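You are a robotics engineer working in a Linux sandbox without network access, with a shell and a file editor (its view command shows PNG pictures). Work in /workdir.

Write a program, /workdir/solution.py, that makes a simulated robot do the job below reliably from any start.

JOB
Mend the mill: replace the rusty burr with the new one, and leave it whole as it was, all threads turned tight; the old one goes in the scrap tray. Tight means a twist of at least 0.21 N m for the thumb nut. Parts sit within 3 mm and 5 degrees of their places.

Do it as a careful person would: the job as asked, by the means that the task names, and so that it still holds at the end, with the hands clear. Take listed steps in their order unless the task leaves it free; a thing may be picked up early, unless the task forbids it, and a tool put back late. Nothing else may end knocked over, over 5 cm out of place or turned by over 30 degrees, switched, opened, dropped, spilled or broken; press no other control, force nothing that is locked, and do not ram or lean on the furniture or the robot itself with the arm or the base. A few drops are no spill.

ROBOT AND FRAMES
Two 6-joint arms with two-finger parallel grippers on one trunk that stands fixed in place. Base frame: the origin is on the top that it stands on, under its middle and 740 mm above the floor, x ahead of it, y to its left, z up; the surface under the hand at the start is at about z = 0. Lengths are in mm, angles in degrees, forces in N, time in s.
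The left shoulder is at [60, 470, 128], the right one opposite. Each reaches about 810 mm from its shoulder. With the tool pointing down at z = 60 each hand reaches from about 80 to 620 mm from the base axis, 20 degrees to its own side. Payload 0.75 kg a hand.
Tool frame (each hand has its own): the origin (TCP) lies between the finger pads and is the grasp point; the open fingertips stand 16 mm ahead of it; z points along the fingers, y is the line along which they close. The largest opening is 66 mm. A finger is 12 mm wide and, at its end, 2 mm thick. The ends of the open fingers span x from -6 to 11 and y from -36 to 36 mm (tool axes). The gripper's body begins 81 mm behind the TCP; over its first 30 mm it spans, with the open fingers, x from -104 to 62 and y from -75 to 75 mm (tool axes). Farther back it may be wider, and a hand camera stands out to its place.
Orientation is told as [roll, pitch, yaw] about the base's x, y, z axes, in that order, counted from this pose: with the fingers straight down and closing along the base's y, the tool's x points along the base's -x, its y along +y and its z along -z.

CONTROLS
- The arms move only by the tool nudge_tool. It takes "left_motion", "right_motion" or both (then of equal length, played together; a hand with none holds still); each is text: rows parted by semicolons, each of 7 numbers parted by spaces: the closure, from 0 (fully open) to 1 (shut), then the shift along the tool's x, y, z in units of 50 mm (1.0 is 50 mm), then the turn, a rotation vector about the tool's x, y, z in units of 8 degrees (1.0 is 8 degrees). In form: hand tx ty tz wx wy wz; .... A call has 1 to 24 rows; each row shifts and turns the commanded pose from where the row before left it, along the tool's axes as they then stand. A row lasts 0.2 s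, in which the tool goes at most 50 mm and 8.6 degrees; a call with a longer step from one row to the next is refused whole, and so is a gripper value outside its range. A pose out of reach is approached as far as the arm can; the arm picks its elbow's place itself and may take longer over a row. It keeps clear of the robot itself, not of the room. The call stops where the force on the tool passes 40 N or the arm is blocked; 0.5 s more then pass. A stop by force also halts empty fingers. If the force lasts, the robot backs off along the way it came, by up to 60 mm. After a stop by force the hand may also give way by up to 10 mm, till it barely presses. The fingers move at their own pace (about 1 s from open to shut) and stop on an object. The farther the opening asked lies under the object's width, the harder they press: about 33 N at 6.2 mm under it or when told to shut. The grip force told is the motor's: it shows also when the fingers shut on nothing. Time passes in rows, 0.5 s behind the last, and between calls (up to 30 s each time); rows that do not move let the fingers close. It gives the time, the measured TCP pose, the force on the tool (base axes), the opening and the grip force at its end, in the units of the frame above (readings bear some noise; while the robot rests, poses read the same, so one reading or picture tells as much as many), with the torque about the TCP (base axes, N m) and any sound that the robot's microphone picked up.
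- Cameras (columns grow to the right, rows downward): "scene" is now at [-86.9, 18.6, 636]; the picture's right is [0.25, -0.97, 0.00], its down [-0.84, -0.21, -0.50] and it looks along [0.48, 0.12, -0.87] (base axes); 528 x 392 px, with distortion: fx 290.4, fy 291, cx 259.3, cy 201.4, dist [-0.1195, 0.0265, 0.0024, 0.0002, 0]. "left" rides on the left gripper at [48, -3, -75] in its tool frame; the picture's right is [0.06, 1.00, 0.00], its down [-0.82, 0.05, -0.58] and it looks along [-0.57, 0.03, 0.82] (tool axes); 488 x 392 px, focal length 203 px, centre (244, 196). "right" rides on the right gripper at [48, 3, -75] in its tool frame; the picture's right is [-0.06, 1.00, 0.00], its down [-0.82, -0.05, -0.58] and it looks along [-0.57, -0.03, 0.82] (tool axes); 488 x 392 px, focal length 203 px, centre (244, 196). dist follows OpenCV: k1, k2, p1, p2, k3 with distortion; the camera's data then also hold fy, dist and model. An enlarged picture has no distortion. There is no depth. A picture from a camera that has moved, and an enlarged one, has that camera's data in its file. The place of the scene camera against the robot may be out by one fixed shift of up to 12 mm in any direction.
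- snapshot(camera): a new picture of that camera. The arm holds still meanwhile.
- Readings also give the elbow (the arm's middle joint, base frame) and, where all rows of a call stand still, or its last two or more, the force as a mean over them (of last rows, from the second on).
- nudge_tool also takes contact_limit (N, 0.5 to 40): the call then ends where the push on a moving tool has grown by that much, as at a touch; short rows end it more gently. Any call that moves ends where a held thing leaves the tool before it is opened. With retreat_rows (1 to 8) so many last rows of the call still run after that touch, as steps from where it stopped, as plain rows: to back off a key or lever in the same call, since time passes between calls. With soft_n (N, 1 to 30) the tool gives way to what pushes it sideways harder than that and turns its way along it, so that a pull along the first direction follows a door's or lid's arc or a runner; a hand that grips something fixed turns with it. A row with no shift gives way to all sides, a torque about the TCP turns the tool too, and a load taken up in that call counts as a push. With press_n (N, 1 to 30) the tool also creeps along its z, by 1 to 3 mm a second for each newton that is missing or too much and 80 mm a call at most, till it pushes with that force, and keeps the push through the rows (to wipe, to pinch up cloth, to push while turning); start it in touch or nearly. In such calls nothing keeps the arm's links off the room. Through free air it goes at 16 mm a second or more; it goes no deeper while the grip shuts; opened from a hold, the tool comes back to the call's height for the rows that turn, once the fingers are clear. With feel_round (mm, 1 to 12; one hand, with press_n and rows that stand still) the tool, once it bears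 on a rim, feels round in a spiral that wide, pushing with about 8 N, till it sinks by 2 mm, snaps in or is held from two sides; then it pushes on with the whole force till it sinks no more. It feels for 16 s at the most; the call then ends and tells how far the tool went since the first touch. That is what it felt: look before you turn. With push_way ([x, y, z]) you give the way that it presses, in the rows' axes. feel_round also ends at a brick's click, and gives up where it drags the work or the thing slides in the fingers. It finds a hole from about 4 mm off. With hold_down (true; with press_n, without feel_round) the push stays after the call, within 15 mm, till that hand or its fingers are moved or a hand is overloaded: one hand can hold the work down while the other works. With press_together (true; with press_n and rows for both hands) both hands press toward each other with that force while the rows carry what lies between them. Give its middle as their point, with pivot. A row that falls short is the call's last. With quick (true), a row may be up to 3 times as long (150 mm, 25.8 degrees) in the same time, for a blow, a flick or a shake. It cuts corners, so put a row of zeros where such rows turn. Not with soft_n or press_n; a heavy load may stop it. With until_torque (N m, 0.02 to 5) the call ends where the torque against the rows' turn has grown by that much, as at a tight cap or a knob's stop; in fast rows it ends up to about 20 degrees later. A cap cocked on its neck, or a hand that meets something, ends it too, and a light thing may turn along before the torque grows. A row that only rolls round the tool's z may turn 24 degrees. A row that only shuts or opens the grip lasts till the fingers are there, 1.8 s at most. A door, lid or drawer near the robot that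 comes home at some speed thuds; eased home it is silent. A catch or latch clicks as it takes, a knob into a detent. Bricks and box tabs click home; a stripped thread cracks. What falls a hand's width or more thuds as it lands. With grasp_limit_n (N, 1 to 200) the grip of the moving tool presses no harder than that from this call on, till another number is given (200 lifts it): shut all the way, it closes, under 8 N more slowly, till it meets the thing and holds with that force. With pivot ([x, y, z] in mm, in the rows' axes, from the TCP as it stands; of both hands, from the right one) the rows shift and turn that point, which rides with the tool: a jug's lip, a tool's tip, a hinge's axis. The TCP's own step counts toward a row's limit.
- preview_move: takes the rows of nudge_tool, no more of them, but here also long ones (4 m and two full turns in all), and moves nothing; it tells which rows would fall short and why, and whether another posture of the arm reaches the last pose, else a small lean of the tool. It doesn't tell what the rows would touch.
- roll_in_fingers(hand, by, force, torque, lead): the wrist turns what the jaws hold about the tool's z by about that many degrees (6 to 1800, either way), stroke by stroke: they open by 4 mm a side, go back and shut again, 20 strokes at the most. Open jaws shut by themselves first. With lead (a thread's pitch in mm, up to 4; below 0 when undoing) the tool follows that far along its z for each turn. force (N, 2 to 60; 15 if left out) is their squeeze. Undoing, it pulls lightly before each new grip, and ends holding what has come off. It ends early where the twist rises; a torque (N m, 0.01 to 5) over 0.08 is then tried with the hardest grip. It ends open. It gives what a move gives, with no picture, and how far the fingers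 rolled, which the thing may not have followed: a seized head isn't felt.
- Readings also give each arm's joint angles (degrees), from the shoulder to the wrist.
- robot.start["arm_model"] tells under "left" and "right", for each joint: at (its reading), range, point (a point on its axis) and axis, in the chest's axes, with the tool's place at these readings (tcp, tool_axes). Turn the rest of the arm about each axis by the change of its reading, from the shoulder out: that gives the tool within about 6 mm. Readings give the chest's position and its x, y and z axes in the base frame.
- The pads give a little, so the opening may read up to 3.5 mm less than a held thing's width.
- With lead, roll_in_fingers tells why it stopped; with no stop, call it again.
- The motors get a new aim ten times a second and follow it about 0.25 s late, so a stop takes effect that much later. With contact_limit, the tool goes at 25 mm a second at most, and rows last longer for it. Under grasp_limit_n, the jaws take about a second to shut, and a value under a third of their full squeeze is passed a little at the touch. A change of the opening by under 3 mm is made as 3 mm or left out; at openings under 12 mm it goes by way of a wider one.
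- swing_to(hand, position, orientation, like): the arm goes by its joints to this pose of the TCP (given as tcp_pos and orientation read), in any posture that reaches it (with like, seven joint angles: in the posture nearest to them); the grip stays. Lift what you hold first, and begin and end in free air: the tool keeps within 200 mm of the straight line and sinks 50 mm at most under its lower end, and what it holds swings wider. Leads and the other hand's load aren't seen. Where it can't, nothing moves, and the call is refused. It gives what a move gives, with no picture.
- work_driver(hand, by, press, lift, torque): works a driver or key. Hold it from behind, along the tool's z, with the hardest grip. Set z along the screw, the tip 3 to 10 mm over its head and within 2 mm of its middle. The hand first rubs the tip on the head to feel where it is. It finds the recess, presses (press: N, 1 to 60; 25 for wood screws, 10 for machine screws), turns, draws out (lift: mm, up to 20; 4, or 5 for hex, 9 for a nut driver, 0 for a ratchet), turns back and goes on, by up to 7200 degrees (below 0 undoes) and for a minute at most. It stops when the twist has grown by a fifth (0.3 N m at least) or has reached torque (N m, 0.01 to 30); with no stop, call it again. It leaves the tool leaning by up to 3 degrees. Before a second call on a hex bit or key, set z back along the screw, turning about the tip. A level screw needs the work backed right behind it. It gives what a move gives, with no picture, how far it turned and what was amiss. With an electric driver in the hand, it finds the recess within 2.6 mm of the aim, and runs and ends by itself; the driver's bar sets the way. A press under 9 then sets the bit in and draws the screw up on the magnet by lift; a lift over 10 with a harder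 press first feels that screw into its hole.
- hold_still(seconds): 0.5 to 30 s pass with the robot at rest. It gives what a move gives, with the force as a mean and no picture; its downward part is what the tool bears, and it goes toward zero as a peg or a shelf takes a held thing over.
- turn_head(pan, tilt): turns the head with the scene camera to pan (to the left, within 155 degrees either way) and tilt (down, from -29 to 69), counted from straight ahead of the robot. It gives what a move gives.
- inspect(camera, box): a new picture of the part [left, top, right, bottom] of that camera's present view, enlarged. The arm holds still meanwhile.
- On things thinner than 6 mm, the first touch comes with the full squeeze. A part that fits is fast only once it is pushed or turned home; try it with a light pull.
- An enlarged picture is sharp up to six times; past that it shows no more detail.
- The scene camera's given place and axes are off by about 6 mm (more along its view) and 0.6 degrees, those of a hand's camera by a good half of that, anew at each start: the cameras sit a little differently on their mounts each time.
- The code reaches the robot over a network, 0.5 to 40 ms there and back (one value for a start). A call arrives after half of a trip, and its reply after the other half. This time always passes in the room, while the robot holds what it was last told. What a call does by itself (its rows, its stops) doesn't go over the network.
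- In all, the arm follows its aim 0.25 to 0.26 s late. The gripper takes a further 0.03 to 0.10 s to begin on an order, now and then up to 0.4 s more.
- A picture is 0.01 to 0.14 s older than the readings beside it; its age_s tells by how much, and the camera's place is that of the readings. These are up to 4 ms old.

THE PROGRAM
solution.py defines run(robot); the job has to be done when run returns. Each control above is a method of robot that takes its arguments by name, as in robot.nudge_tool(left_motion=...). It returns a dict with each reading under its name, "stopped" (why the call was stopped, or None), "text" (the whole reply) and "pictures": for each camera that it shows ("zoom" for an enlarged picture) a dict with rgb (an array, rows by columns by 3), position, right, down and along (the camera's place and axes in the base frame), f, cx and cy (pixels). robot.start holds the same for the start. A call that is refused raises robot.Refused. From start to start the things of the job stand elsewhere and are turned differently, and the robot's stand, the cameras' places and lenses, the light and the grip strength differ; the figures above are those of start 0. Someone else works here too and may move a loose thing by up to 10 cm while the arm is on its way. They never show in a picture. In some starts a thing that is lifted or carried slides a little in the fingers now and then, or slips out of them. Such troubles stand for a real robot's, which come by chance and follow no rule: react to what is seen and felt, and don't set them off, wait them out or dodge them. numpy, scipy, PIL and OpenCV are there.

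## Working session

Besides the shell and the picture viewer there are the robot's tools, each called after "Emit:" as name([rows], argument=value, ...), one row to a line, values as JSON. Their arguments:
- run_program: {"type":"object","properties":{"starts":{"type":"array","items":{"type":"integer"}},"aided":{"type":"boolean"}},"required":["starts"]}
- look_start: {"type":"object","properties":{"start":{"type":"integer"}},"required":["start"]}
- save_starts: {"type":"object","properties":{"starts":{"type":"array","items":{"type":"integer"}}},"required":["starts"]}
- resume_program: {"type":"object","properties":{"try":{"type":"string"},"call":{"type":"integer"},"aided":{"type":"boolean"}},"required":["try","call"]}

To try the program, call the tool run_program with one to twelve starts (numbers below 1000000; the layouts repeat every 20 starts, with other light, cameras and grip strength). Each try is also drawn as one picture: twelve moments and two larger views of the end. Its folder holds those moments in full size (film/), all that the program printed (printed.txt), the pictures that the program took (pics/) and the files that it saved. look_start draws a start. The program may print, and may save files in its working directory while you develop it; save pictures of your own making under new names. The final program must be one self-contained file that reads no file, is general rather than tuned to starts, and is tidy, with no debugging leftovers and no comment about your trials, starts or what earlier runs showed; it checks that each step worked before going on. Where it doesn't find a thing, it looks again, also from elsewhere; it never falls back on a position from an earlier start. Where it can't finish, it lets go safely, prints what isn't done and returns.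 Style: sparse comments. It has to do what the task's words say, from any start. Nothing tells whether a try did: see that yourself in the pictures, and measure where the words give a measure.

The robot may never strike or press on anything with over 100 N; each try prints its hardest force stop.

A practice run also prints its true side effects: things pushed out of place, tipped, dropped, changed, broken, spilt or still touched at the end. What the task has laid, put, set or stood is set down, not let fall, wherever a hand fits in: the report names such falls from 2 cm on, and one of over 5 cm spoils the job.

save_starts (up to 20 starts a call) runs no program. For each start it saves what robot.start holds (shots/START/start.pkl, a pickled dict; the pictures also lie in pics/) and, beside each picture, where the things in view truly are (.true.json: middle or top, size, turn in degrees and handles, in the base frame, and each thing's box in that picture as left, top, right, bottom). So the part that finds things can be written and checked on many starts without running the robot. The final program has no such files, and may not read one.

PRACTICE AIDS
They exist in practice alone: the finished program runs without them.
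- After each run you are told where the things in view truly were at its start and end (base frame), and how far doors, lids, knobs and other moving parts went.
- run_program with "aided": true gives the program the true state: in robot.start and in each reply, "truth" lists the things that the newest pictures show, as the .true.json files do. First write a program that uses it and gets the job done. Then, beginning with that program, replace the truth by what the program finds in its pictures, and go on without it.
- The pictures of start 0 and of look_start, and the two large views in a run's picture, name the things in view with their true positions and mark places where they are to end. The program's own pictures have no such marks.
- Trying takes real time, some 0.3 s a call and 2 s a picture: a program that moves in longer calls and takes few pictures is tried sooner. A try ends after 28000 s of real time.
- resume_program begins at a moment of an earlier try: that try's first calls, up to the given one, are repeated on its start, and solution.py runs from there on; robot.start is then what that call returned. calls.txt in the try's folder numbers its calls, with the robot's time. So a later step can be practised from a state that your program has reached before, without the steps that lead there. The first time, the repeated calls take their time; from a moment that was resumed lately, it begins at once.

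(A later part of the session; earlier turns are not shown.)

```bash
cd /workdir; cat src/c_vision.py
```

```text
# ---------------------------------------------------------------- vision

class Thing:
    """A shape with its pose on another thing, in a hand or in the room."""

    def __init__(self, name, shape, T, on=None):
        self.name, self.shape, self.T, self.on = name, shape, T, on
        self.matches = np.zeros(0)

    def pose(self):
        return self.T if self.on is None else self.on.pose() @ self.T

    def put_on(self, on):
        self.T = self.pose() if on is None else inv(on.pose()) @ self.pose()
        self.on = on


class Picture:
    def __init__(self, data, T=None):
        self.rgb = data['rgb']
        self.h, self.w = self.rgb.shape[:2]
        self.f, self.c = data['f'], np.array([data['cx'], data['cy']]) - 0.5
        if data.get('dist') is not None:
            K = np.array([[self.f, 0, self.c[0]], [0, data.get('fy', self.f), self.c[1]], [0, 0, 1]])
            plain = np.array([[self.f, 0, self.c[0]], [0, self.f, self.c[1]], [0, 0, 1]])
            self.rgb = cv2.undistort(self.rgb, K, np.array(data['dist'], float), None, plain)
        axes = np.array([data['right'], data['down'], data['along']], float).T
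        self.T = frame(Rotation.from_matrix(axes).as_matrix(), data['position']) if T is None else T
        self.img = cv2.GaussianBlur(self.rgb.astype(np.float32), (0, 0), 0.8)
        self.maps = {}

    def project(self, P):
        P = (np.asarray(P, float) - self.T[:3, 3]) @ self.T[:3, :3]
        return self.c + self.f * P[..., :2] / np.maximum(P[..., 2:], 1.0)

    def ray(self, uv):
        return self.T[:3, :3] @ unit(np.r_[uv - self.c, self.f])

    def on_level(self, uv, z):
        d = self.ray(uv)
        return self.T[:3, 3] + d * (z - self.T[2, 3]) / min(d[2], -1e-3)

    def inside(self, uv, margin=3):
        return (uv > margin).all(-1) & (uv < [self.w - 1 - margin, self.h - 1 - margin]).all(-1)

    def box_round(self, P, zoom):
        half = np.array([self.w, self.h]) / zoom / 2
        uv = np.clip(self.project(P), half, [self.w, self.h] - half)
        return [int(round(v)) for v in (*(uv - half), *(uv + half))]

    def outline(self, things, others=()):
        """Rows of thing number, point on the thing, pixel and edge normal for the edges in view."""
        bodies = [(t.shape, t.pose()) for t in (*things, *(o for o in others if o not in things))]
        out = []
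        for i, (shape, T) in enumerate(bodies[:len(things)]):
            eye = apply(inv(T), self.T[:3, 3])
            E = shape.edges(eye, self.f / max(norm(eye - [0, 0, shape.mid]), 60))
            E = E[self.inside(self.project(apply(T, E[:, :3])))]
            for other, To in bodies:
                E = E[~other.hides(apply(inv(To), self.T[:3, 3]), apply(inv(To) @ T, E[:, :3]))]
            uv = self.project(apply(T, E[:, :3]))
            along = unit(self.project(apply(T, E[:, :3] + 0.1 * E[:, 3:])) - uv)
            out.append(np.c_[np.full(len(E), i), E[:, :3], uv, along[:, 1], -along[:, 0]])
        return np.vstack(out)

    def edges_across(self, S, reach):
        """Places and strengths of the edges met along each outline point's normal."""
        s = np.arange(-reach - 1, reach + 2, dtype=np.float32)
        uv, n, colour = S[:, None, 4:6], S[:, None, 6:8], 0
        for aside in (-1.5, 0, 1.5):
            xy = (uv + aside * n[..., ::-1] * [-1, 1] + s[None, :, None] * n).astype(np.float32)
            colour = colour + cv2.remap(self.img, xy[..., 0], xy[..., 1], cv2.INTER_LINEAR,
                                        borderMode=cv2.BORDER_REPLICATE) / 3
        g = np.linalg.norm(colour[:, 2:] - colour[:, :-2], axis=2) / 2
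        a, b, c = g[:, :-2], g[:, 1:-1], g[:, 2:]
        peak = (b > a) & (b >= c)
        at = s[2:-2] + np.where(peak, 0.5 * (a - c) / np.minimum(a - 2 * b + c, -1e-6), 0)
        return at, np.where(peak, b ** 2 / (b ** 2 + 16), 0)

    def edge_maps(self, blur):
        if blur not in self.maps:
            gx, gy = (cv2.Sobel(self.img, cv2.CV_32F, i, 1 - i) / 8 for i in (1, 0))
            xx, xy, yy = (gx * gx).sum(2), (gx * gy).sum(2), (gy * gy).sum(2)
            self.maps[blur] = []
            for a in np.arange(12) * np.pi / 6:
                m = np.maximum((np.cos(a) * (xx - yy) + 2 * np.sin(a) * xy) / (xx + yy + 25), 0) ** 2
                m = cv2.dilate(m.astype(np.float32), np.ones((3, 3)))
                self.maps[blur].append(cv2.GaussianBlur(m, (0, 0), blur))
        return self.maps[blur]

    def best_shift(self, S, reach, blur=1.5):
        """The shift in pixels that lays the outline best on the picture's edges, and its score."""
        if len(S) < 12:
            return np.zeros(2), 0.0
        S, size = S[::1 + len(S) // 400], 2 * reach + 1
        maps = [cv2.copyMakeBorder(m, *[reach] * 4, cv2.BORDER_CONSTANT, value=0.1) for m in self.edge_maps(blur)]
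        total = np.zeros((size, size), np.float32)
        bins = np.round(np.arctan2(S[:, 7], S[:, 6]) * 12 / np.pi).astype(int) % 12
        for (u, v), b in zip(np.round(S[:, 4:6]).astype(int), bins):
            total += maps[b][v:v + size, u:u + size]
        v, u = np.unravel_index(total.argmax(), total.shape)
        return np.array([u - reach, v - reach], float), float(total.max()) / len(S)


def seek(pic, root, things, guesses, reach, others=(), level=True, blur=1.5):
    """Poses of root, best first, from sliding each guess over the picture.

    A level search keeps the guess's height; otherwise it is swung about the camera.
    """
    kept, found = root.T, []
    base = np.eye(4) if root.on is None else root.on.pose()
    for T in guesses:
        for span in (reach, 5):
            root.T = inv(base) @ T
            shift, score = pic.best_shift(pic.outline(things, others), span, blur)
            middle = apply(T, [0, 0, root.shape.mid])
            uv = pic.project(middle)
            if level:
                T = moved(T, pic.on_level(uv + shift, middle[2]) - middle)
            else:
                R = turn(np.degrees(np.cross(pic.ray(uv), pic.ray(uv + shift))))
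                T = frame(R, pic.T[:3, 3] - R @ pic.T[:3, 3]) @ T
        found.append((score, T))
    root.T = kept
    return sorted(found, key=lambda f: -f[0])


def fit(pics, free, things, others=(), widths=(4, 2.5, 1.5, 1.0)):
    """Moves the free things (each with its spread in shift and turn) till the edges of things match.

    Returns the information matrix of the motion; each thing keeps how well its edge points matched.
    """
    start = {t: t.T for t in free}
    spread = np.concatenate([np.array(s, float) for s in free.values()])
    used = np.flatnonzero(spread)

    def place(x):
        d = np.zeros(len(spread))
        d[used] = x
        for t, step in zip(free, d.reshape(-1, 6)):
            t.T = jog(start[t], step, t.shape.mid)

    def offsets(x):
        place(x)
        poses, out = np.array([t.pose() for t in things]), []
        for pic, S in views:
            T = poses[S[:, 0].astype(int)]
            P = np.einsum('nij,nj->ni', T[:, :3, :3], S[:, 1:4]) + T[:, :3, 3]
            out.append(((pic.project(P) - S[:, 4:6]) * S[:, 6:8]).sum(1))
        return np.concatenate(out)

    x, prior = np.zeros(len(used)), np.diag(spread[used] ** -2.0)
    for width in widths:
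        views = [(pic, S) for pic in pics for S in [pic.outline(things, others)] if len(S)]
        if not views:
            for t in things:
                t.matches = np.zeros(0)
            return prior
        met = [pic.edges_across(S, int(3 * width + 2)) for pic, S in views]
        at, strength = (np.vstack([m[k] for m in met]) for k in (0, 1))
        J = np.array([offsets(x + e) for e in 1e-3 * np.eye(len(x))]).T / 1e-3
        d = np.zeros(len(at))
        for _ in range(5):
            like = strength * np.exp(-0.5 * ((at - d[:, None]) / width) ** 2)
            total = like.sum(1) + 1e-9
            weighted = J.T * total / (total + 0.15) / (4 * width ** 2)
            H = weighted @ J + prior
            step = np.linalg.solve(H, weighted @ ((like * at).sum(1) / total - d) - prior @ x)
            x, d = x + step, d + J @ step
        place(x)
    owner = np.concatenate([S[:, 0] for _, S in views])
    for i, t in enumerate(things):
        t.matches = like.max(1)[owner == i]
    return H


def share(*things):
    """The share of these things' edges that their last fit found."""
    matches = np.concatenate([t.matches for t in things])
    return float(matches.sum() / (len(matches) + 8))
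```

```bash
cd /workdir; cat src/d_arm.py src/e_table.py
```

```text
# ---------------------------------------------------------------- arms

class Chain:
    """Kinematics of one arm, from the model that the robot gives."""

    def __init__(self, start, hand):
        model = start['arm_model'][hand]
        chest = frame(np.array(start['chest axes'], float).T, start['chest position'])
        self.used = [i for i, axis in enumerate(model['axis']) if np.any(axis)]
        self.at, self.range, point, axis = (np.array(model[k], float)[self.used]
                                            for k in ('at', 'range', 'point', 'axis'))
        # The left arm is a mirror image of the right; its joints are counted like the right one's.
        self.sense = np.where([True, False, False, True, False, True], np.sign(axis[0, 2]), 1)
        self.at, self.range = self.at * self.sense, np.sort(self.range * self.sense[:, None])
        self.point, self.axis = apply(chest, point), unit(axis * self.sense[:, None]) @ chest[:3, :3].T
        axes = Rotation.from_matrix(np.array(model['tool_axes'], float).T).as_matrix()
        self.home = chest @ frame(axes, model['tcp'])

    def forward(self, q):
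        T, joints = np.eye(4), []
        for R, axis, point in zip(turn(self.axis * (q - self.at)[:, None]), self.axis, self.point):
            joints.append((T[:3, :3] @ axis, apply(T, point)))
            T = T @ frame(R, point - R @ point)
        T = T @ self.home
        axis, point = np.array(joints).transpose(1, 0, 2)
        return T, np.c_[np.radians(np.cross(axis, T[:3, 3] - point)), axis].T

    def inverse(self, goal, q):
        weight = np.array([1, 1, 1, 4, 4, 4.0])
        for _ in range(40):
            T, J = self.forward(q)
            miss, J = gap(T, goal) * weight, J * weight[:, None]
            if np.abs(miss).max() < 0.01:
                return q
            step = np.linalg.solve(J.T @ J + 0.02 * np.eye(6), J.T @ miss)
            q = q + step * min(1, 20 / np.abs(step).max())
        return None


class Arm:
    """One arm. Poses given to it are true poses; it allows for its joints' offsets, sag and friction."""

    def __init__(self, robot, hand):
        self.robot, self.hand = robot, hand
        self.chain = Chain(robot.start, hand)
        self.shoulder = self.chain.point[1]
        self.offsets, self.base, self.closure, self.views = np.zeros(6), np.eye(4), 0.0, []
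        self.lag = np.c_[np.zeros(6), [0.15, 0.42, 0.42, 0.15, 0.25, 0.15]]
        self.doubt = np.tile(np.diag([0.7, 0.08]) ** 2, (6, 1, 1))
        self.fingers = Thing('fingers', None, np.eye(4), self)
        self.update(robot.start)
        self.rest()
        self.view = Picture(robot.start['pictures'][hand])
        self.mount = inv(self.read) @ self.view.T

    def update(self, reply):
        self.state = {k: v for k, v in reply.items() if k != 'pictures'}
        R = Rotation.from_euler('xyz', reply[self.hand + '_orientation'], degrees=True).as_matrix()
        self.read = frame(R @ DOWN, reply[self.hand + '_tcp_pos'])
        q = np.array(reply[self.hand + '_joint angles'], float)[self.chain.used] * self.chain.sense
        exact = self.chain.inverse(self.read, q)
        self.q = q if exact is None else exact
        self.true = self.base @ self.chain.forward(self.q + self.offsets)[0]
        self.width = reply[self.hand + '_gripper_width']
        self.fingers.shape = finger_bulk(self.width)
        self.force = np.array(reply[self.hand + '_contact_force'])
        self.twist = float(np.array(reply[self.hand + '_ft_torque']) @ self.read[:3, 2])
        show(self)  #DEV

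    def pose(self):
        return self.true

    def rest(self):
        """After a call that chose its own end, the command stands where the arm is."""
        self.aim, self.goal, self.side = self.read, self.true, np.zeros(6)

    def azimuth(self, p):
        return bearing(p[:2] - self.shoulder[:2])

    def joints_for(self, T, near=None):
        """Joint readings at which the tool is truly at T, or None."""
        T = inv(self.base) @ T
        if near is None:
            near = np.array([self.azimuth(apply(T, [0, 0, -200])), 0, 90, 0, 80, 0])
            near[5] = wrap(near[0] - bearing(T[:3, 1]) + 90)
        q = self.chain.inverse(T, near + self.offsets)
        return None if q is None else q - self.offsets

    def reaches(self, *poses, margin=4):
        low, high = np.maximum(self.chain.range[:, 0], [-180, -180, 22, -85, 8, -180]), self.chain.range[:, 1]
        for T in poses:
            q = self.joints_for(T)
            if q is None or (q < low + margin).any() or (q > high - margin).any() or q[3] > 85:
                return False
        return True

    def send(self, aims, **options):
        """Plays a row for each commanded pose; tells whether all of them were played."""
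        rows = []
        for T in aims:
            start, d = self.aim, gap(self.aim, T)
            rolled = norm(np.cross(d[3:], T[:3, 2])) < 0.01
            n = int(max(norm(d[:3]) / 49, norm(d[3:]) / (24.01 if rolled else 8.5))) + 1
            for k in range(n):
                last, self.aim = self.aim, moved(start, d * (k + 1) / n)
                step = inv(last) @ self.aim
                rows.append([self.closure, *step[:3, 3] / 50, *rotvec(step[:3, :3]) / 8])
        for first in range(0, len(rows), 24):
            text = '; '.join(' '.join('%.5f' % v for v in row) for row in rows[first:first + 24])
            try:
                self.update(self.robot.nudge_tool(**{self.hand + '_motion': text}, **options))
            except self.robot.Refused as refusal:
                raise Trouble('a move was refused: %s' % refusal)
            if self.state['stopped']:
                self.rest()
                return False
        return True

    def move(self, *poses, step=35.0, free=True):
        """Goes through the poses on straight lines. A free move also teaches it the joints' lag."""
        aims, last, q, side = [], self.true, self.q, self.side
        for end in poses:
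            d = gap(last, end)
            rows = max(norm(d[:3]) / step, norm(d[3:]) / min(5.5, 1 + step / 4))
            n = int(np.ceil(1.5 * rows)) if rows > 1 else 1
            for t in np.arange(1, n + 1) / n:
                ahead = self.joints_for(moved(last, d * t * t * (3 - 2 * t)), q)
                if ahead is None:
                    raise Trouble('a pose is out of reach')
                side, q = np.where(np.abs(ahead - q) > 0.015, np.sign(ahead - q), side), ahead
                aims.append(self.chain.forward(q + self.lag[:, 0] + self.lag[:, 1] * side)[0])
            last = end
        self.goal, self.side = last, side
        self.doubt[:, 0, 0] += 0.03 ** 2 + (0.01 * np.abs(q - self.q).max()) ** 2
        if not self.send(aims + aims[-1:]):
            raise (Slip if 'left the tool' in self.state['stopped'] else Trouble)(self.state['stopped'])
        log('   miss', self.miss(), 'lag', self.lag.T.ravel(), free)  #DEV
        if norm(self.miss()) > 20:
            self.rest()
            raise Trouble('the %s arm did not get there' % self.hand)
        for lag, doubt, way, short in zip(self.lag, self.doubt, side, q - self.q) if free else ():
            h = np.array([1, way])
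            gain = doubt @ h / (h @ doubt @ h + 0.07 ** 2)
            lag[:] = np.clip(lag + gain * short, [-3, 0.03], [3, 0.9])
            doubt -= np.outer(gain, h @ doubt)

    def miss(self):
        return gap(self.goal, self.true)

    def settle(self, T, within=0.8, tries=4, step=10.0):
        """Moves to T and trims till the tool rests that near to it."""
        for _ in range(tries):
            self.move(T, step=step)
            miss = self.miss()
            if max(norm(miss[:2]), abs(miss[2]) / 2, norm(miss[3:])) < within:
                break

    def roll(self, by, advance=0.0, rate=23.9, **options):
        """Turns about the tool's z while it goes on along it."""
        n, start = int(np.ceil(abs(by) / rate)), self.aim
        self.goal = self.goal @ upright(0, 0, advance, by)
        return self.send([start @ upright(0, 0, advance * t, by * t) for t in np.arange(1, n + 1) / n], **options)

    def grip(self, width, **options):
        self.closure = float(np.clip(1 - width / 66, 0, 1))
        self.send([self.aim] * 2, **options)

    def look(self, at=None, zoom=1.0):
        T = self.view.T = self.true @ self.mount
        if at is None:
            return Picture(self.robot.snapshot(camera=self.hand)['pictures'][self.hand], T)
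        return Picture(self.robot.inspect(camera=self.hand, box=self.view.box_round(at, zoom))['pictures']['zoom'], T)

    def find_mount(self):
        """Measures where the camera sits from the dark fingers against the light table."""
        pic = self.look(apply(self.true, [0, 0, 0]), 2)
        grey = pic.img.max(2, keepdims=True)
        dark = np.percentile(grey, 15)
        pic.img = np.repeat(np.clip(grey, dark + 35, dark + 150), 3, 2)
        tips, along = Thing('fingertips', finger_edges(self.width), self.true), pic.T[:3, 2]
        best = (0.0, self.true)
        for depth in range(-12, 13, 3):
            tips.T = moved(self.true, depth * along)
            shift, _ = pic.best_shift(pic.outline([tips]), 35)
            tips.T = moved(tips.T, pic.T[:3, :2] @ shift * 98 / pic.f)
            fit([pic], {tips: [4, 4, 4, 0.3, 0.3, 0.3]}, [tips], widths=(5, 3, 2, 1.2))
            best = max(best, (share(tips), tips.T), key=lambda b: b[0])
        tips.T = best[1]
        note('mount', [pic], [tips], best[0], (inv(best[1]) @ pic.T)[:3, 3])  #DEV
        if best[0] > 0.78:
            self.mount = inv(best[1]) @ pic.T
        return best[0] > 0.78

    def learn(self, seen, information, anchor, height):
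        """Adds a view of the anchor, seen at another pose than its own, and fits the joints' offsets anew."""
        known = np.linalg.inv(np.linalg.inv(information) + np.diag([0.5, 0.5, 0.5, 0.15, 0.15, 0.2]) ** 2)
        self.views.append((self.q, inv(self.true) @ seen, np.linalg.cholesky(known).T))
        pivot = upright(z=height)

        def base(v):
            return upright(*anchor[:2, 3] + v[6:8], v[8]) @ upright(yaw=v[9]) @ upright(*-anchor[:2, 3])

        def misses(v):
            out = [v / [1.2, 0.6, 0.8, 2.5, 2, 3, 12, 12, 1.0, 2]]
            for q, relative, weight in self.views:
                T = base(v) @ self.chain.forward(q + v[:6])[0] @ relative
                out.append(weight @ gap(np.eye(4), inv(anchor @ pivot) @ T @ pivot))
            return np.concatenate(out)

        v = least_squares(misses, np.zeros(10), loss='soft_l1', f_scale=3).x
        self.offsets, self.base = v[:6], base(v)
        self.update(self.state)
        self.goal = self.true
        log('learn', self.hand, v, misses(v)[10:].round(1))  #DEV


class Head:
    """The scene camera."""

    def __init__(self, robot):
        self.robot, self.error = robot, np.eye(4)
        self.view = Picture(robot.start['pictures']['scene'])

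    def look(self, at=None, zoom=1.0):
        if at is None:
            pic = self.view = Picture(self.robot.snapshot(camera='scene')['pictures']['scene'])
        else:
            pic = Picture(self.robot.inspect(camera='scene', box=self.view.box_round(at, zoom))['pictures']['zoom'])
        pic.T = self.error @ pic.T
        return pic


# ---------------------------------------------------------------- the table, seen from above

# A tint is a range of hue, of saturation and of brightness, against the table's white.
STEEL = (-180, 180), (0, 0.22), (0.2, 0.85)
BRASS = (28, 62), (0.35, 2), (0.25, 9)
RUST = (5, 32), (0.35, 2), (0.15, 0.9)
IRON = (-180, 180), (0, 0.3), (0, 0.45)
RED = (-14, 14), (0.4, 2), (0.3, 9)


class Map:
    """A picture laid flat at a height: where the table is bare, and what stands out on it."""

    CELL = 3.0

    def __init__(self, pic, z=0.0):
        self.xy = np.stack(np.meshgrid(np.arange(-200, 700, self.CELL), np.arange(-800, 800, self.CELL),
                                       indexing='ij'), -1)
        uv = pic.project(np.dstack([self.xy, np.full(self.xy.shape[:2], z)])).astype(np.float32)
        self.seen = pic.inside(uv) & (cv2.remap(pic.rgb.max(2), uv, None, cv2.INTER_NEAREST) > 0)
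        rgb = cv2.remap(pic.img, uv, None, cv2.INTER_LINEAR)
        light = rgb[self.seen].min(1)
        rgb = rgb / np.median(rgb[self.seen][light >= np.percentile(light, 65)], 0)
        self.hue, self.colour, self.light = cv2.split(cv2.cvtColor(rgb.astype(np.float32), cv2.COLOR_RGB2HSV))
        steep = cv2.morphologyEx(self.light, cv2.MORPH_GRADIENT, np.ones((3, 3)))
        self.bare = self.seen & (self.colour < 0.16) & (self.light > 0.5) & (steep < 0.09)
        self.room = self.depth(self.bare)
        self.top = self.depth(self.depth(self.room < 45) < 45 + 150) > 150

    def depth(self, mask):
        """How far each cell lies inside the mask."""
        return cv2.distanceTransform(mask.astype(np.uint8), cv2.DIST_L2, 5) * self.CELL

    def cell(self, p):
        index = np.round((np.asarray(p)[:2] - self.xy[0, 0]) / self.CELL).astype(int)
        return tuple(np.clip(index, 0, np.array(self.seen.shape) - 1))

    def tinted(self, tint):
        mask = self.seen.copy()
        for value, (low, high) in zip((wrap(self.hue), self.colour, self.light), tint):
            mask &= (value >= low) & (value <= high)
        return mask

    def tray(self):
        mask = cv2.morphologyEx(self.tinted(RED).astype(np.uint8), cv2.MORPH_CLOSE, np.ones((5, 5)))
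        count, label, stats, _ = cv2.connectedComponentsWithStats(mask)
        for k in np.flatnonzero(stats[:, cv2.CC_STAT_AREA] * self.CELL ** 2 > 7000):
            centre, size, yaw = cv2.minAreaRect(self.xy[label == k].astype(np.float32))
            if abs(max(size) - 122) < 18 and abs(min(size) - 102) < 18:
                return upright(*centre, 0, yaw + 90 * (size[0] < size[1]))
        return None

    def blobs(self, tint, radius):
        """Scores and places, best first, where a patch of that tint and size stands out."""
        mask = self.tinted(tint) & (self.room < 6)
        half = int(2 * radius / self.CELL)
        r = np.hypot(*np.mgrid[-half:half + 1, -half:half + 1]) * self.CELL / radius
        inner, outer = r < 0.9, (r > 1.4) & (r < 2)
        score = cv2.filter2D(mask.astype(np.float32), -1, inner / inner.sum())
        score -= cv2.filter2D((mask | (self.light < 0.3)).astype(np.float32), -1, 1.2 * outer / outer.sum())
        found = []
        while score.max() > 0.1 and len(found) < 40:
            peak = np.unravel_index(score.argmax(), score.shape)
            found.append((float(score[peak]), self.xy[peak]))
            cv2.circle(score, (int(peak[1]), int(peak[0])), half, 0, -1)
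        return found
```

```bash
cd /workdir; cat -n src/f_job.py | sed -n 1,300p
```

```text
     1	
     2	
     3	# ---------------------------------------------------------------- the job
     4	
     5	TIP, THREAD_START, PITCH = 198.0, 194.0, 1.0
     6	STROKE = 320
     7	ANY_YAW = range(0, 360, 10)
     8	
     9	
    10	def pinch(height, ahead, pitch=0.0, aside=0.0):
    11	    """A grip, in the part's frame: the pads meet it at that height, that far ahead of the TCP."""
    12	    return hand_at([0, aside, height], 0, pitch) @ upright(-3, 0, -ahead)
    13	
    14	
    15	class Part(Thing):
    16	    """A part of the mill, with its seat on the shaft and the heights where it can catch on the way there."""
    17	
    18	    def __init__(self, name, shape, tint, radius, seat, gates, width, opening, grips, yaws=ANY_YAW):
    19	        super().__init__(name, shape, upright(z=seat))
    20	        self.tint, self.radius, self.seat, self.gates = tint, radius, seat, gates
    21	        self.width, self.opening, self.grips, self.yaws = width, opening, grips, yaws
    22	        self.centre = np.array([0, 0, shape.mid]) if yaws is ANY_YAW else np.array([41.0, 0, 5])
    23	        self.lost = self.handled = False
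    24	
    25	    def spread(self, shift, height, lean, turning):
    26	        return [shift, shift, height, lean, lean, 0 if self.yaws is ANY_YAW else turning]
    27	
    28	
    29	class Job:
    30	    def __init__(self, robot):
    31	        self.robot, self.head = robot, Head(robot)
    32	        self.arms = [Arm(robot, 'left'), Arm(robot, 'right')]
    33	        self.mill = Thing('mill', MILL, np.eye(4))
    34	        self.shaft = Thing('shaft', SHAFT, np.eye(4), self.mill)
    35	        self.tray = Thing('scrap tray', TRAY, np.eye(4))
    36	        self.fixed = [Thing('mast', MAST, np.eye(4))]
    37	        self.fixed += [Thing('arm base', ARM_BASE, upright(*arm.shoulder[:2])) for arm in self.arms]
    38	        burr = 19, 97, (TIP, 188, 178), 37, 54, [pinch(8.5, 11, pitch) for pitch in (33, 40, 47)]
    39	        self.old, self.new = Part('rusty burr', BURR, RUST, *burr), Part('new burr', BURR, STEEL, *burr)
    40	        self.ring = Part('ring burr', RING, STEEL, 27, 93, (97,), 52.5, 66, [pinch(22, 5, p) for p in (25, 35, 45)])
    41	        self.hopper = Part('hopper', HOPPER, BRASS, 52, 119, (127,), 3.5, 24,
    42	                           [pinch(44, 9, 0, aside) for aside in (-50.5, 50.5)])
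    43	        self.crank = Part('crank', CRANK, IRON, 55, 178, (TIP, 188), 20, 38,
    44	                          [upright(yaw=yaw) @ pinch(5, 11.5) for yaw in (0, 180)], (0,))
    45	        self.nut = Part('thumb nut', NUT, BRASS, 14, 188, (TIP,), 26.5, 44, [pinch(10.5, 7.5)])
    46	        self.parts = [self.old, self.ring, self.hopper, self.crank, self.nut, self.new]
    47	        for part in self.parts[:5]:
    48	            part.on = self.mill
    49	        self.new.lost = True
    50	        self.map = None
    51	
    52	    def on_mill(self):
    53	        return [self.mill, self.shaft] + [p for p in self.parts if p.on is self.mill and not p.lost]
    54	
    55	    def landmarks(self):
    56	        covered = (self.ring, self.old, self.new) if self.hopper in self.on_mill() else ()
    57	        return [t for t in self.on_mill() if t not in covered]
    58	
    59	    def in_sight(self):
    60	        """All that can hide an edge."""
    61	        return [self.mill, self.shaft] + [p for p in self.parts if not p.lost] + [a.fingers for a in self.arms]
    62	
    63	    # ------------------------------------------------------------ moving about
    64	
    65	    def clearance(self, T, width, apart=None):
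    66	        """The room that the hand has at T."""
    67	        body = apply(T, HAND_BODY)
    68	        points = np.vstack([body] + [apply(T, corners(box)) for box in finger_bulk(width).boxes])
    69	        things = [self.mill, self.shaft, self.tray, *self.fixed]
    70	        things += [p for p in self.parts if p is not apart and not p.lost and p.on in (None, self.mill)]
    71	        seated = apart is not None and norm(T[:2, 3] - self.mill.T[:2, 3]) < 60 and T[2, 3] > 100
    72	        near = [t.shape.distance(apply(inv(t.pose()), body if seated else points)) for t in things]
    73	        return min(near + [body[:, 2].min() - 12, points[:, 2].min() + 6])
    74	
    75	    def aloft(self, T, part=None, grip=None):
    76	        """T at the height where the hand, with the part in that grip, passes over the mill."""
    77	        low = T[2, 3] - 22 if part is None else part.shape.extent(T @ inv(grip))[0]
    78	        top = max(t.shape.extent(t.pose())[1] for t in self.on_mill() if t is not part)
    79	        return raised(T, top + 12 - low)
    80	
    81	    def stance(self, arm, part, T, grip, yaws):
    82	        """The handiest pose of the tool for that grip on the part at T, or None."""
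    83	        options = []
    84	        for yaw in yaws:
    85	            H = T @ upright(yaw=yaw) @ grip
    86	            swing = abs(wrap(bearing(-H[:3, 0]) - arm.azimuth(H[:3, 3])))
    87	            lean = 180 - tilt(H)
    88	            options.append((swing * (0.1 + lean / 100) + lean + 200 * abs(H[2, 1]), H))
    89	        options.sort(key=lambda option: option[0])
    90	        for room, (_, H) in product((20, 4), options):
    91	            if self.clearance(H, part.opening, part) > room and arm.reaches(H, self.aloft(H, part, grip)):
    92	                return H
    93	        return None
    94	
    95	    def held(self, arm):
    96	        return next((p for p in self.parts if p.on is arm), None)
    97	
    98	    def travel(self, arm, T):
    99	        """Up, across and down to T, with the other arm out of the way."""
   100	        self.park(*(other for other in self.arms if other is not arm))
   101	        self.fly(arm, T)
   102	
   103	    def fly(self, arm, T):
   104	        part = self.held(arm)
   105	        load = (part, inv(part.T)) if part else ()
   106	        path = [raised(P, max(0, self.aloft(P, *load)[2, 3] - P[2, 3])) for P in (arm.true, T)]
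   107	        if not arm.reaches(path[0], margin=0):
   108	            inward = unit(np.r_[arm.shoulder[:2] - arm.true[:2, 3], 0])
   109	            path[0] = next((P for k in range(1, 9) for P in [moved(path[0], 10 * k * inward)] if arm.reaches(P)), path[0])
   110	        q = arm.joints_for(T)
   111	        if q is None:
   112	            raise Trouble('a pose is out of reach')
   113	        if abs(q[5] - arm.q[5]) > 80:
   114	            between = arm.chain.forward((q + arm.q) / 2 + arm.offsets)[0]
   115	            path.insert(1, frame(between[:3, :3], (path[0][:3, 3] + path[1][:3, 3]) / 2))
   116	        arm.move(*path, T, step=30 if part else 38)
   117	        if part and abs(arm.width - part.width) > 3 + part.width / 10:
   118	            raise Slip('the %s has slipped' % part.name)
   119	
   120	    def park(self, *arms):
   121	        for arm in arms:
   122	            T = hand_at([arm.shoulder[0] + 230, arm.shoulder[1], 300], 0)
   123	            if norm(gap(arm.true, T)) > 30:
   124	                self.fly(arm, T)
   125	
   126	    def view_pose(self, arm, target, forward, ahead, pitch=0.0, swing=0.0):
   127	        """A pose that has the target that far ahead of the tool and forward of its axis."""
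   128	        for more, aside in product(range(0, 50, 5), (0, 20, -20)):
   129	            T = hand_at(target, arm.azimuth(target) + swing + aside, pitch + more) @ upright(forward, 0, -ahead)
   130	            if arm.reaches(T, self.aloft(T)) and self.clearance(T, 66) > 15:
   131	                return T
   132	        raise Trouble('no place to look from')
   133	
   134	    # ------------------------------------------------------------ finding things
   135	
   136	    def survey(self):
   137	        """Finds the mill and the tray with the scene camera and maps the bare table."""
   138	        self.park(*self.arms)
   139	        for pan in (None, 0, 25, -25):
   140	            if pan is not None:
   141	                self.robot.turn_head(pan=pan, tilt=60)
   142	            pic = self.head.look()
   143	            if self.find_mill(pic) and self.find_tray(pic):
   144	                self.map = Map(pic)
   145	                self.arms.sort(key=lambda arm: norm(arm.shoulder[:2] - self.mill.T[:2, 3]))
   146	                return
   147	        raise Trouble('the mill or the scrap tray was not found')
   148	
   149	    def find_mill(self, pic):
   150	        mill = self.mill
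   151	        things = [t for t in self.landmarks() if t is not self.crank]
   152	        if self.map is None:
   153	            places = [upright(x, y) for x in range(120, 500, 80) for y in range(-400, 401, 80)]
   154	            start = seek(pic, mill, [self.hopper, self.nut], places, 28)[0][1]
   155	            guesses = [start @ upright(yaw=a) for a in range(0, 90, 10)]
   156	        else:
   157	            guesses = [moved(erect(mill.T), [x, y, -mill.T[2, 3], 0, 0, a])
   158	                       for x, y, a in product((-70, 0, 70), (-70, 0, 70), range(-40, 41, 10))]
   159	        mill.T = seek(pic, mill, things, guesses, 22)[0][1]
   160	        spread = {mill: [15, 15, 10, 0.6, 0.6, 5]}
   161	        fit([pic], spread, things)
   162	        near = self.head.look(apply(mill.T, [0, 0, 110]), 2.8)
   163	        fit([near], spread, things, widths=(6, 4, 2.5, 1.5, 1))
   164	        found = share(*things) > 0.45
   165	        if self.map is None:
   166	            options = []
   167	            for T in [mill.T @ upright(yaw=a) for a in range(0, 360, 90)]:
   168	                mill.T = T
   169	                fit([near], {mill: [0.3] * 6}, [self.crank], things, (2, 1.2))
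   170	                options.append((share(self.crank), T))
   171	            mill.T = max(options, key=lambda option: option[0])[1]
   172	            log('crank', [round(o[0], 2) for o in options])  #DEV
   173	        note('mill', [near], self.on_mill(), share(*things), mill.T[:3, 3], bearing(mill.T[:3, 0]), tilt(mill.T))  #DEV
   174	        if found:
   175	            level = erect(mill.T)
   176	            level[2, 3] = 0
   177	            correction = level @ inv(mill.T)
   178	            self.head.error, pic.T, mill.T = correction @ self.head.error, correction @ pic.T, level
   179	        return found
   180	
   181	    def find_tray(self, pic):
   182	        T = Map(pic, 18).tray()
   183	        if T is not None:
   184	            self.tray.T = T
   185	        return T is not None
   186	
   187	    def calibrate(self, arm):
   188	        """Learns the arm's errors from views of the mill, which the scene camera checks has stayed put."""
   189	        for _ in range(3):
   190	            if arm.views:
   191	                return
   192	            self.park(*self.arms)
   193	            for yaw in np.array([45, 0, -45]) * -np.sign(arm.shoulder[1]):
   194	                arm.move(hand_at(arm.true[:3, 3], yaw))
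   195	                if arm.find_mount():
   196	                    break
   197	            self.survey()
   198	            anchor = self.mill.T
   199	            for forward, ahead, pitch in ((130, 150, 0), (140, 100, 25), (30, 110, 0)):
   200	                self.travel(arm, self.view_pose(arm, apply(anchor, [0, 0, 150]), forward, ahead, pitch))
   201	                information = self.measure(arm, 120, 1.8, [8, 8, 8, 3, 3, 3], 20 if arm.views else 45)
   202	                if information is not None:
   203	                    arm.learn(self.mill.T, information, anchor, MILL.mid)
   204	                self.mill.T = anchor
   205	            self.survey()
   206	            if len(arm.views) < 2 or norm(gap(anchor, self.mill.T)) > 4:
   207	                arm.views = []
   208	        if not arm.views:
   209	            raise Trouble('the %s hand does not see the mill' % arm.hand)
   210	
   211	    def measure(self, arm, height, zoom, spread, reach=0, free=None):
   212	        """Fits the mill, and any free parts, to the hand camera's pictures; None if it isn't there."""
   213	        mill, things, others = self.mill, self.landmarks(), self.in_sight()
   214	        wide, part, free = arm.look(), self.held(arm), {mill: spread, **(free or {})}
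   215	        if reach:
   216	            guesses = [mill.T @ upright(yaw=a) for a in (0, -4, 4, -8, 8)]
   217	            mill.T = seek(wide, mill, things, guesses, reach, others, level=False)[0][1]
   218	        fit([wide], {mill: spread}, things, others)
   219	        near = arm.look(apply(mill.T, [0, 0, height]), zoom)
   220	        if part:
   221	            self.measure_held(arm, part, [wide, near])
   222	        information = fit([wide, near], free, things, others, (2.5, 1.5, 1, 1))
   223	        note('sight', [wide, near], things + [part] * bool(part), 'all %.2f' % share(*things), ' '.join('%s %.2f' % (t.name[:3], share(t)) for t in things), mill.T[:3, 3], rotvec(mill.T[:3, :3]), *['%s %s' % (t.name, gap(np.eye(4), t.T).round(1)) for t in free if t is not mill], others=others)  #DEV
   224	        return information if share(*things) > 0.4 else None
   225	
   226	    def sight(self, arm, height, zoom=2.0, free=None):
   227	        """Brings the mill's pose, as this hand sees it at that height, up to date."""
   228	        kept = {t: t.T for t in self.on_mill()}
   229	        for spread, reach in (([3, 3, 2, 0.4, 0.4, 0.5], 0), ([8, 8, 3, 0.5, 0.5, 3], 50)):
   230	            if self.measure(arm, height, zoom, spread, reach, free) is not None:
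   231	                self.mill.T = erect(self.mill.T, height)
   232	                return
   233	            for thing, T in kept.items():
   234	                thing.T = T
   235	        raise Astray('the mill is not where it was')
   236	
   237	    def measure_held(self, arm, part, pics):
   238	        """Fits the part's pose in the fingers; it may have slid or swung."""
   239	        others, kept = self.in_sight(), part.T
   240	        spread = {part: part.spread(1.5, 1.5, 3, 2)}
   241	        fit(pics, spread, [part], others)
   242	        best = share(part), part.T
   243	        if best[0] < 0.7:
   244	            swings = [arm.true @ jog(np.eye(4), np.array([0, 0, slid, 0, a, 0]), 10) @ kept
   245	                      for a in (0, -10, 10, -22, 22) for slid in (0, 5)]
   246	            for _, T in seek(pics[0], part, [part], swings, 15, others, level=False)[:3]:
   247	                part.T = inv(arm.true) @ T
   248	                fit(pics, spread, [part], others)
   249	                best = max(best, (share(part) - 0.04, part.T), key=lambda b: b[0])
   250	        part.T = best[1] if best[0] > 0.3 else kept
   251	        log('held', part.name, best[0], gap(kept, part.T), 'at', part.T[:3, 3])  #DEV
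   252	
   253	    def floor_under(self, pic, uv, height):
   254	        """Where the middle of a loose thing at that pixel is, on the mill's lid or else on the table."""
   255	        p = pic.on_level(uv, 93 + height)
   256	        on_lid = np.abs(apply(inv(self.mill.T), p)[:2]).max() < 63
   257	        return p if on_lid else pic.on_level(uv, 3 + height)
   258	
   259	    def recognise(self, pics, part, uv, reach):
   260	        """The part's best pose near that pixel of the last picture, however it lies, and its score."""
   261	        if part.yaws is ANY_YAW:
   262	            turns = [(0, 0), (180, 0), *product((22, 45), range(0, 360, 30)), *product((68, 90, 120, 150), range(0, 360, 20))]
   263	            turns = [turn([0, 0, yaw]) @ turn([0, lean, 0]) for lean, yaw in turns]
   264	        else:
   265	            turns = [turn([0, 0, yaw]) @ turn([roll, 0, 0]) for roll in (0, 90, -90, 180) for yaw in range(0, 360, 10)]
   266	        guesses, others = [], self.in_sight()
   267	        for R in turns:
   268	            T = frame(R, -R @ part.centre)
   269	            guesses.append(moved(T, self.floor_under(pics[-1], uv, -part.shape.extent(T)[0])))
   270	        found = seek(pics[-1], part, [part], guesses, reach, others)
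   271	        options = []
   272	        for _, T in found[:7] + [next(f for f in found if tilt(f[1]) < 1)]:
   273	            part.T = T
   274	            fit(pics, {part: part.spread(5, 5, 10, 8)}, [part], others, (5, 3, 2, 1.3, 1))
   275	            options.append((share(part) + 0.05 * (tilt(part.T) < 30), part.T))
   276	        score, part.T = max(options, key=lambda option: option[0])
   277	        note('recognise', pics, [part], part.name, score, part.T[:3, 3], tilt(part.T), [(round(s, 2), round(tilt(T))) for s, T in options], others=others)  #DEV
   278	        return score
   279	
   280	    def pick_out(self, camera, part, likely, count):
   281	        """Tries the patches of the part's tint in that camera's view; tells whether one is the part."""
   282	        wide = camera.look()
   283	        seen = Map(wide, part.centre[2])
   284	        blobs = [(score - (norm(xy - likely[:2]) / 600 if likely is not None else 0), xy)
   285	                 for score, xy in seen.blobs(part.tint, min(part.radius, 18 if part is self.crank else 52))
   286	                 if self.map.top[self.map.cell(xy)] or norm(xy - self.mill.T[:2, 3]) < 190]
   287	        best = 0.0, part.T
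   288	        for _, xy in sorted(blobs, key=lambda blob: -blob[0])[:count]:
   289	            p = np.r_[xy, part.centre[2]]
   290	            size = wide.f * part.radius / norm(p - wide.T[:3, 3])
   291	            near = camera.look(p, np.clip(70 / size, 1.2, 6))
   292	            reach = int(size * near.f / wide.f * (1.0 if part is self.crank else 0.6))
   293	            score = self.recognise([near], part, near.project(p), reach)
   294	            best = max(best, (score, part.T), key=lambda b: b[0])
   295	            if score > 0.7:
   296	                break
   297	        part.T = best[1]
   298	        return best[0] > 0.55
   299	
   300	    def search(self, part):
```

```bash
cd /workdir; cat -n src/f_job.py | sed -n 300,600p
```

```text
   300	    def search(self, part):
   301	        """Looks for a part whose place is not known: from the head, then from the hands."""
   302	        likely = part.pose()[:3, 3] if part.handled else None
   303	        part.put_on(None)
   304	        part.lost = True
   305	        self.survey()
   306	        if self.pick_out(self.head, part, likely, 4):
   307	            part.lost = False
   308	            return
   309	        raise Trouble('the %s was not found' % part.name)
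   310	
   311	    # ------------------------------------------------------------ taking and laying down
   312	
   313	    def choose(self, part, goal, yaws):
   314	        """An arm and a grip that take the part from where it is to the goal (None: anywhere)."""
   315	        for arm, grip in product(self.arms, part.grips):
   316	            if self.stance(arm, part, part.pose(), grip, part.yaws) is not None and \
   317	                    (goal is None or self.stance(arm, part, goal, grip, yaws) is not None):
   318	                return arm, grip
   319	        raise Trouble('the %s is out of reach' % part.name)
   320	
   321	    def locate(self, arm, part):
   322	        """Measures a loose part from above it."""
   323	        others, wide = self.in_sight(), arm.look()
   324	        part.T = seek(wide, part, [part], [part.T], 25, others)[0][1]
   325	        middle = apply(part.T, part.centre)
   326	        pics = [wide, arm.look(middle, np.clip(norm(middle - wide.T[:3, 3]) / part.radius / 2.2, 1.3, 4))]
   327	        fit(pics, {part: part.spread(5, 5, 5, 5)}, [part], others, (6, 4, 2.5, 1.5, 1))
   328	        note('locate', pics, [part], part.name, share(part), part.T[:3, 3], tilt(part.T), others=others)  #DEV
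   329	        if share(part) < 0.5 and self.recognise(pics[:1], part, wide.project(middle), 30) < 0.55:
   330	            raise Slip('the %s is not where it was' % part.name)
   331	
   332	    def take(self, arm, part, grip):
   333	        """Looks at the part from above, grips it and lifts it clear."""
   334	        mounted = part.on is self.mill
   335	        for attempt in range(4):
   336	            H = self.stance(arm, part, part.pose(), grip, part.yaws)
   337	            if H is None:
   338	                raise Slip('the %s lies awkwardly' % part.name)
   339	            hover = raised(H, 25 if mounted else 55)
   340	            if attempt and norm(gap(arm.true, hover)[:3]) < 8 and norm(gap(arm.true, hover)[3:]) < 25:
   341	                break
   342	            if attempt and norm(gap(arm.true, hover)) < 45:
   343	                arm.move(hover, step=15)
   344	            else:
   345	                arm.closure = 1 - part.opening / 66
   346	                self.travel(arm, hover)
   347	            if mounted:
   348	                self.sight(arm, part.T[2, 3] + part.shape.mid, free={part: part.spread(0.7, 1, 2, 1)})
   349	            else:
   350	                self.locate(arm, part)
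   351	        arm.settle(raised(H, 14), 1.2)
   352	        arm.settle(H, 1.0, 3, step=6)
   353	        arm.grip(0)
   354	        tlog(part)  #DEV
   355	        if abs(arm.width - part.width) > 2 + part.width / 20:
   356	            raise Slip('the fingers missed the %s' % part.name)
   357	        part.put_on(arm)
   358	        part.handled = True
   359	        part.T[1, 3] = inv(grip)[1, 3]
   360	        if mounted:
   361	            self.draw_off(arm, part)
   362	        else:
   363	            arm.move(raised(arm.true, 30), step=10)
   364	
   365	    def on_axis(self, arm, part, z, aside=(0, 0, 0)):
   366	        """The tool's pose that has the held part on the shaft's axis at that height."""
   367	        yaw = bearing((inv(self.mill.T) @ part.pose())[:3, 0]) if part.yaws is ANY_YAW else 0
   368	        forward = turn([0, 0, bearing(-arm.true[:3, 0])]) @ [aside[0], aside[1], 0]
   369	        return moved(self.mill.T @ upright(0, 0, z, yaw + aside[2]) @ inv(part.T), forward)
   370	
   371	    def height(self, part):
   372	        return float((inv(self.mill.T) @ part.pose())[2, 3])
   373	
   374	    def draw_off(self, arm, part):
   375	        """Slides the held part up the shaft, rocking it where it binds."""
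   376	        here = inv(self.mill.T) @ part.pose()
   377	        level = self.mill.T @ erect(here, part.shape.mid) @ inv(part.T)
   378	        if tilt(here) > 1.5:
   379	            arm.move(level, step=4, free=False)
   380	        z, rise, rocks = here[2, 3], 0.0, [1.5, -1.5, 3, -3]
   381	        while z + rise < TIP + 4:
   382	            rise += 4 if rise < 12 or part is self.crank else 12
   383	            arm.move(raised(level, rise), step=6, free=False)
   384	            while arm.miss()[2] < -4.5:
   385	                rise += arm.miss()[2]
   386	                arm.move(raised(level, rise), free=False)
   387	                if not rocks or part is self.nut:
   388	                    arm.grip(part.opening)
   389	                    part.put_on(self.mill)
   390	                    raise Stuck('the %s does not come off' % part.name)
   391	                rock = jog(np.eye(4), np.array([0, 0, 0, 0, rocks.pop(0), 0]), 10)
   392	                rise += 5.5
   393	                arm.move(raised(level @ rock, rise), step=3, free=False)
   394	
   395	    def touch_down(self, arm, part, H):
   396	        """Lowers the held part from above H till it stands, and lets go."""
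   397	        middle = apply(part.pose(), part.centre)
   398	        goal = H @ part.T
   399	        self.measure_held(arm, part, [arm.look(), arm.look(middle, 2 if part.radius < 30 else 1.3)])
   400	        H = upright(*goal[:3, 3], bearing(part.pose()[:3, 0])) @ inv(part.T)
   401	        arm.settle(raised(H, 10), 1.5, 2)
   402	        for dz in np.arange(5, -16, -2.5):
   403	            arm.move(raised(H, dz), step=4, free=False)
   404	            if arm.miss()[2] > 2.3:
   405	                break
   406	        log('down', part.name, part.pose()[:3, 3], tilt(part.pose()))  #DEV
   407	        arm.move(raised(H, dz + 1.5), free=False)
   408	        self.let_go(arm, part, None)
   409	        part.T = erect(part.T)
   410	
   411	    def let_go(self, arm, part, on):
   412	        part.put_on(on)
   413	        arm.grip(part.opening)
   414	        arm.move(raised(arm.true, 45), step=12)
   415	        tlog(part)  #DEV
   416	
   417	    def free_spot(self, arm, part, grip):
   418	        """The tool's pose for standing the part on bare table."""
   419	        xy, room = self.map.xy[::5, ::5].reshape(-1, 2), self.map.room[::5, ::5].ravel()
   420	        away = lambda p: np.linalg.norm(xy - p[:2], axis=1)
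   421	        room = np.minimum(room, away(arm.shoulder) - 150)
   422	        cost = away(self.mill.T[:3, 3]) + 0.5 * np.abs(away(arm.shoulder) - 340)
   423	        for other in self.parts:
   424	            if other.on is None and other is not part and not other.lost:
   425	                room = np.minimum(room, away(apply(other.T, other.centre)) - other.radius)
   426	        for thing in (self.new, self.tray):
   427	            cost += np.maximum(0, 150 + part.radius - away(thing.pose()[:3, 3])) * (3 if part is self.hopper else 1)
   428	        cost += 3 * np.maximum(0, part.radius + 55 - room) + 3 * np.maximum(0, 210 - away(self.mill.T[:3, 3]))
   429	        fits = np.flatnonzero(room > max(part.radius + 22, 50))
   430	        for k in fits[np.argsort(cost[fits])][:150]:
   431	            H = self.stance(arm, part, upright(*xy[k]), upright(-part.centre[0]) @ grip, range(0, 360, 20))
   432	            if H is not None and self.clearance(H, part.opening, part) > 20:
   433	                return H
   434	        raise Trouble('no room to lay down the %s' % part.name)
   435	
   436	    def lay_aside(self, arm, part):
   437	        H = self.free_spot(arm, part, inv(part.T))
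   438	        self.travel(arm, raised(H, 30))
   439	        self.touch_down(arm, part, H)
   440	
   441	    def scrap(self, arm, part):
   442	        for _ in range(3):
   443	            place = raised(self.tray.T, 4)
   444	            H = self.stance(arm, part, place, inv(part.T), ANY_YAW)
   445	            if H is None:
   446	                raise Trouble('the scrap tray is out of reach')
   447	            self.travel(arm, raised(H, 70))
   448	            if self.see_tray(arm) and norm(self.tray.T[:2, 3] - place[:2, 3]) < 25:
   449	                break
   450	        else:
   451	            raise Astray('the scrap tray is not where it was')
   452	        H = moved(H, self.tray.T[:3, 3] - place[:3, 3] + [0, 0, 4])
   453	        arm.move(raised(H, 30), step=15)
   454	        self.touch_down(arm, part, H)
   455	
   456	    def see_tray(self, arm):
   457	        pic, tray, others = arm.look(), self.tray, self.in_sight()
   458	        kept = tray.T
   459	        guesses = [moved(kept, [x, y, 0, 0, 0, a]) for x, y, a in product((-60, 0, 60), (-60, 0, 60), range(-30, 31, 10))]
   460	        red = Map(pic, 15)
   461	        inside = np.array([*product((-35, 0, 35), (-25, 0, 25), [0])], float)
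   462	        mask = red.tinted(RED)
   463	        ranked = [(score + np.mean([mask[red.cell(p)] for p in apply(T, inside)]), T)
   464	                  for score, T in seek(pic, tray, [tray], guesses, 40, others)]
   465	        score, tray.T = max(ranked, key=lambda r: r[0])
   466	        fit([pic], {tray: [8, 8, 1, 0, 0, 6]}, [tray], others)
   467	        note('tray', [pic], [tray], score, share(tray), gap(kept, tray.T), others=others)  #DEV
   468	        if score < 0.8:
   469	            tray.T = kept
   470	        return score >= 0.8
   471	
   472	    # ------------------------------------------------------------ putting parts on the shaft
   473	
   474	    def slide_on(self, arm, part):
   475	        """Threads the held part on the shaft, looking before each narrow place, and lets it go on its seat."""
   476	        H = self.stance(arm, part, self.mill.T @ upright(z=part.seat), inv(part.T), part.yaws)
   477	        if H is None:
   478	            raise Trouble('the %s cannot be brought to the mill' % part.name)
   479	        self.travel(arm, raised(H, TIP + 14 - part.seat))
   480	        self.sight(arm, TIP)
   481	        arm.settle(self.on_axis(arm, part, TIP + 5), 1.0)
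   482	        rest = THREAD_START if part is self.nut else part.seat
   483	        for gate in part.gates:
   484	            self.pass_gate(arm, part, gate, max(gate - 5, rest - 1.5), rest)
   485	        self.lower(arm, part, rest + 3)
   486	        for z in np.arange(rest, rest - 8, -2):
   487	            arm.move(self.on_axis(arm, part, z), step=4, free=False)
   488	            if arm.miss()[2] > 2.3:
   489	                break
   490	        log('seated', part.name, gap(self.mill.T, part.pose()))  #DEV
   491	        arm.move(raised(arm.goal, 1.5), free=False)
   492	        self.let_go(arm, part, self.mill)
   493	
   494	    def lower(self, arm, part, z):
   495	        while self.height(part) > z + 2.5:
   496	            arm.move(self.on_axis(arm, part, max(z, self.height(part) - 10)), step=6, free=False)
   497	            if arm.miss()[2] > 4:
   498	                raise Stuck('the %s has caught on the shaft' % part.name)
   499	
   500	    def pass_gate(self, arm, part, gate, through, rest):
   501	        threaded = gate < TIP and TIP in part.gates
   502	        self.lower(arm, part, gate + 4)
   503	        tries = [(0, 0, 0), (0, 0, 0), (1, 0, 0), (-1, 0, 0), (0, 0.7, 2), (0, -0.7, -2), (2, 0, 0), (-2, 0, 0), (0, 0, 0), (1, 0, -2), (-1, 0, 2)]
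   504	        for attempt, aside in enumerate(tries):
   505	            if attempt % 2 or not (attempt or threaded):
   506	                self.sight(arm, min(gate + 5, TIP), 2.5 if TIP in part.gates else 1.4)
   507	            above = self.on_axis(arm, part, gate + 2.5, aside)
   508	            if threaded:
   509	                arm.move(above, step=4, free=False)
   510	            else:
   511	                arm.settle(above, 0.7)
   512	            arm.move(self.on_axis(arm, part, through, aside), step=3, free=False)
   513	            log('gate', part.name, gate, attempt, aside, gap(self.mill.T, part.pose()))  #DEV
   514	            if self.height(part) < gate - 2.3:
   515	                return
   516	            arm.move(self.on_axis(arm, part, gate + 4, aside), step=4, free=False)
   517	        raise Stuck('the %s does not go on' % part.name)
   518	
   519	    def inspect(self, arm, part):
   520	        """Measures how the part sits on the mill."""
   521	        self.travel(arm, self.view_pose(arm, apply(self.mill.T, [0, 0, part.seat + 15]), 70, 110, 15))
   522	        self.sight(arm, part.seat + 15, free={part: part.spread(2, 3, 3, 3)})
   523	        tlog(part, self.mill)  #DEV
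   524	
   525	    # ------------------------------------------------------------ the thumb nut
   526	
   527	    def over_nut(self, arm, way):
   528	        """The tool's pose on the nut at the start of a stroke."""
   529	        p = apply(self.mill.T, [0, 0, self.nut.T[2, 3] + 19])
   530	        return hand_at(p, arm.azimuth(p) + way * STROKE / 2)
   531	
   532	    def meet_nut(self, arm, way):
   533	        arm.closure = 1 - 40 / 66
   534	        self.travel(arm, raised(self.over_nut(arm, way), 22))
   535	        self.see_nut(arm)
   536	        arm.settle(raised(self.over_nut(arm, way), 14), 1.2)
   537	
   538	    def see_nut(self, arm):
   539	        self.sight(arm, TIP, 2.5, {self.nut: [0.5, 0.5, 3, 1, 1, 0], self.crank: [0.3, 0.3, 0.5, 1, 3, 1]})
   540	
   541	    def stroke(self, arm, way, press=0.0, **options):
   542	        """One turn of the wrist with the nut in the fingers; tells whether it went all the way."""
   543	        arm.settle(self.over_nut(arm, way), 0.8, 3, step=6)
   544	        arm.grip(0)
   545	        if abs(arm.width - self.nut.width) > 3.5:
   546	            raise Slip('the fingers missed the thumb nut')
   547	        advance, q = way * PITCH * STROKE / 360, arm.q[5]
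   548	        whole = arm.roll(way * STROKE, advance + press, **options)
   549	        self.nut.T = raised(self.nut.T, -PITCH * (arm.q[5] - q) / 360)
   550	        tlog(self.nut, self.crank)  #DEV
   551	        return whole
   552	
   553	    def wind_back(self, arm, way):
   554	        arm.grip(40)
   555	        arm.roll(-way * STROKE / 2 - arm.q[5])
   556	
   557	    def unscrew(self, arm):
   558	        self.meet_nut(arm, -1)
   559	        for count in range(14):
   560	            loose = self.nut.T[2, 3] > THREAD_START - 0.5
   561	            self.stroke(arm, -1)
   562	            self.nut.T[2, 3] = min(self.nut.T[2, 3], THREAD_START)
   563	            if loose:
   564	                break
   565	            self.wind_back(arm, -1)
   566	            if count % 2 == 0:
   567	                self.see_nut(arm)
   568	        arm.grip(self.nut.opening)
   569	        arm.move(raised(arm.true, 25), step=10)
```

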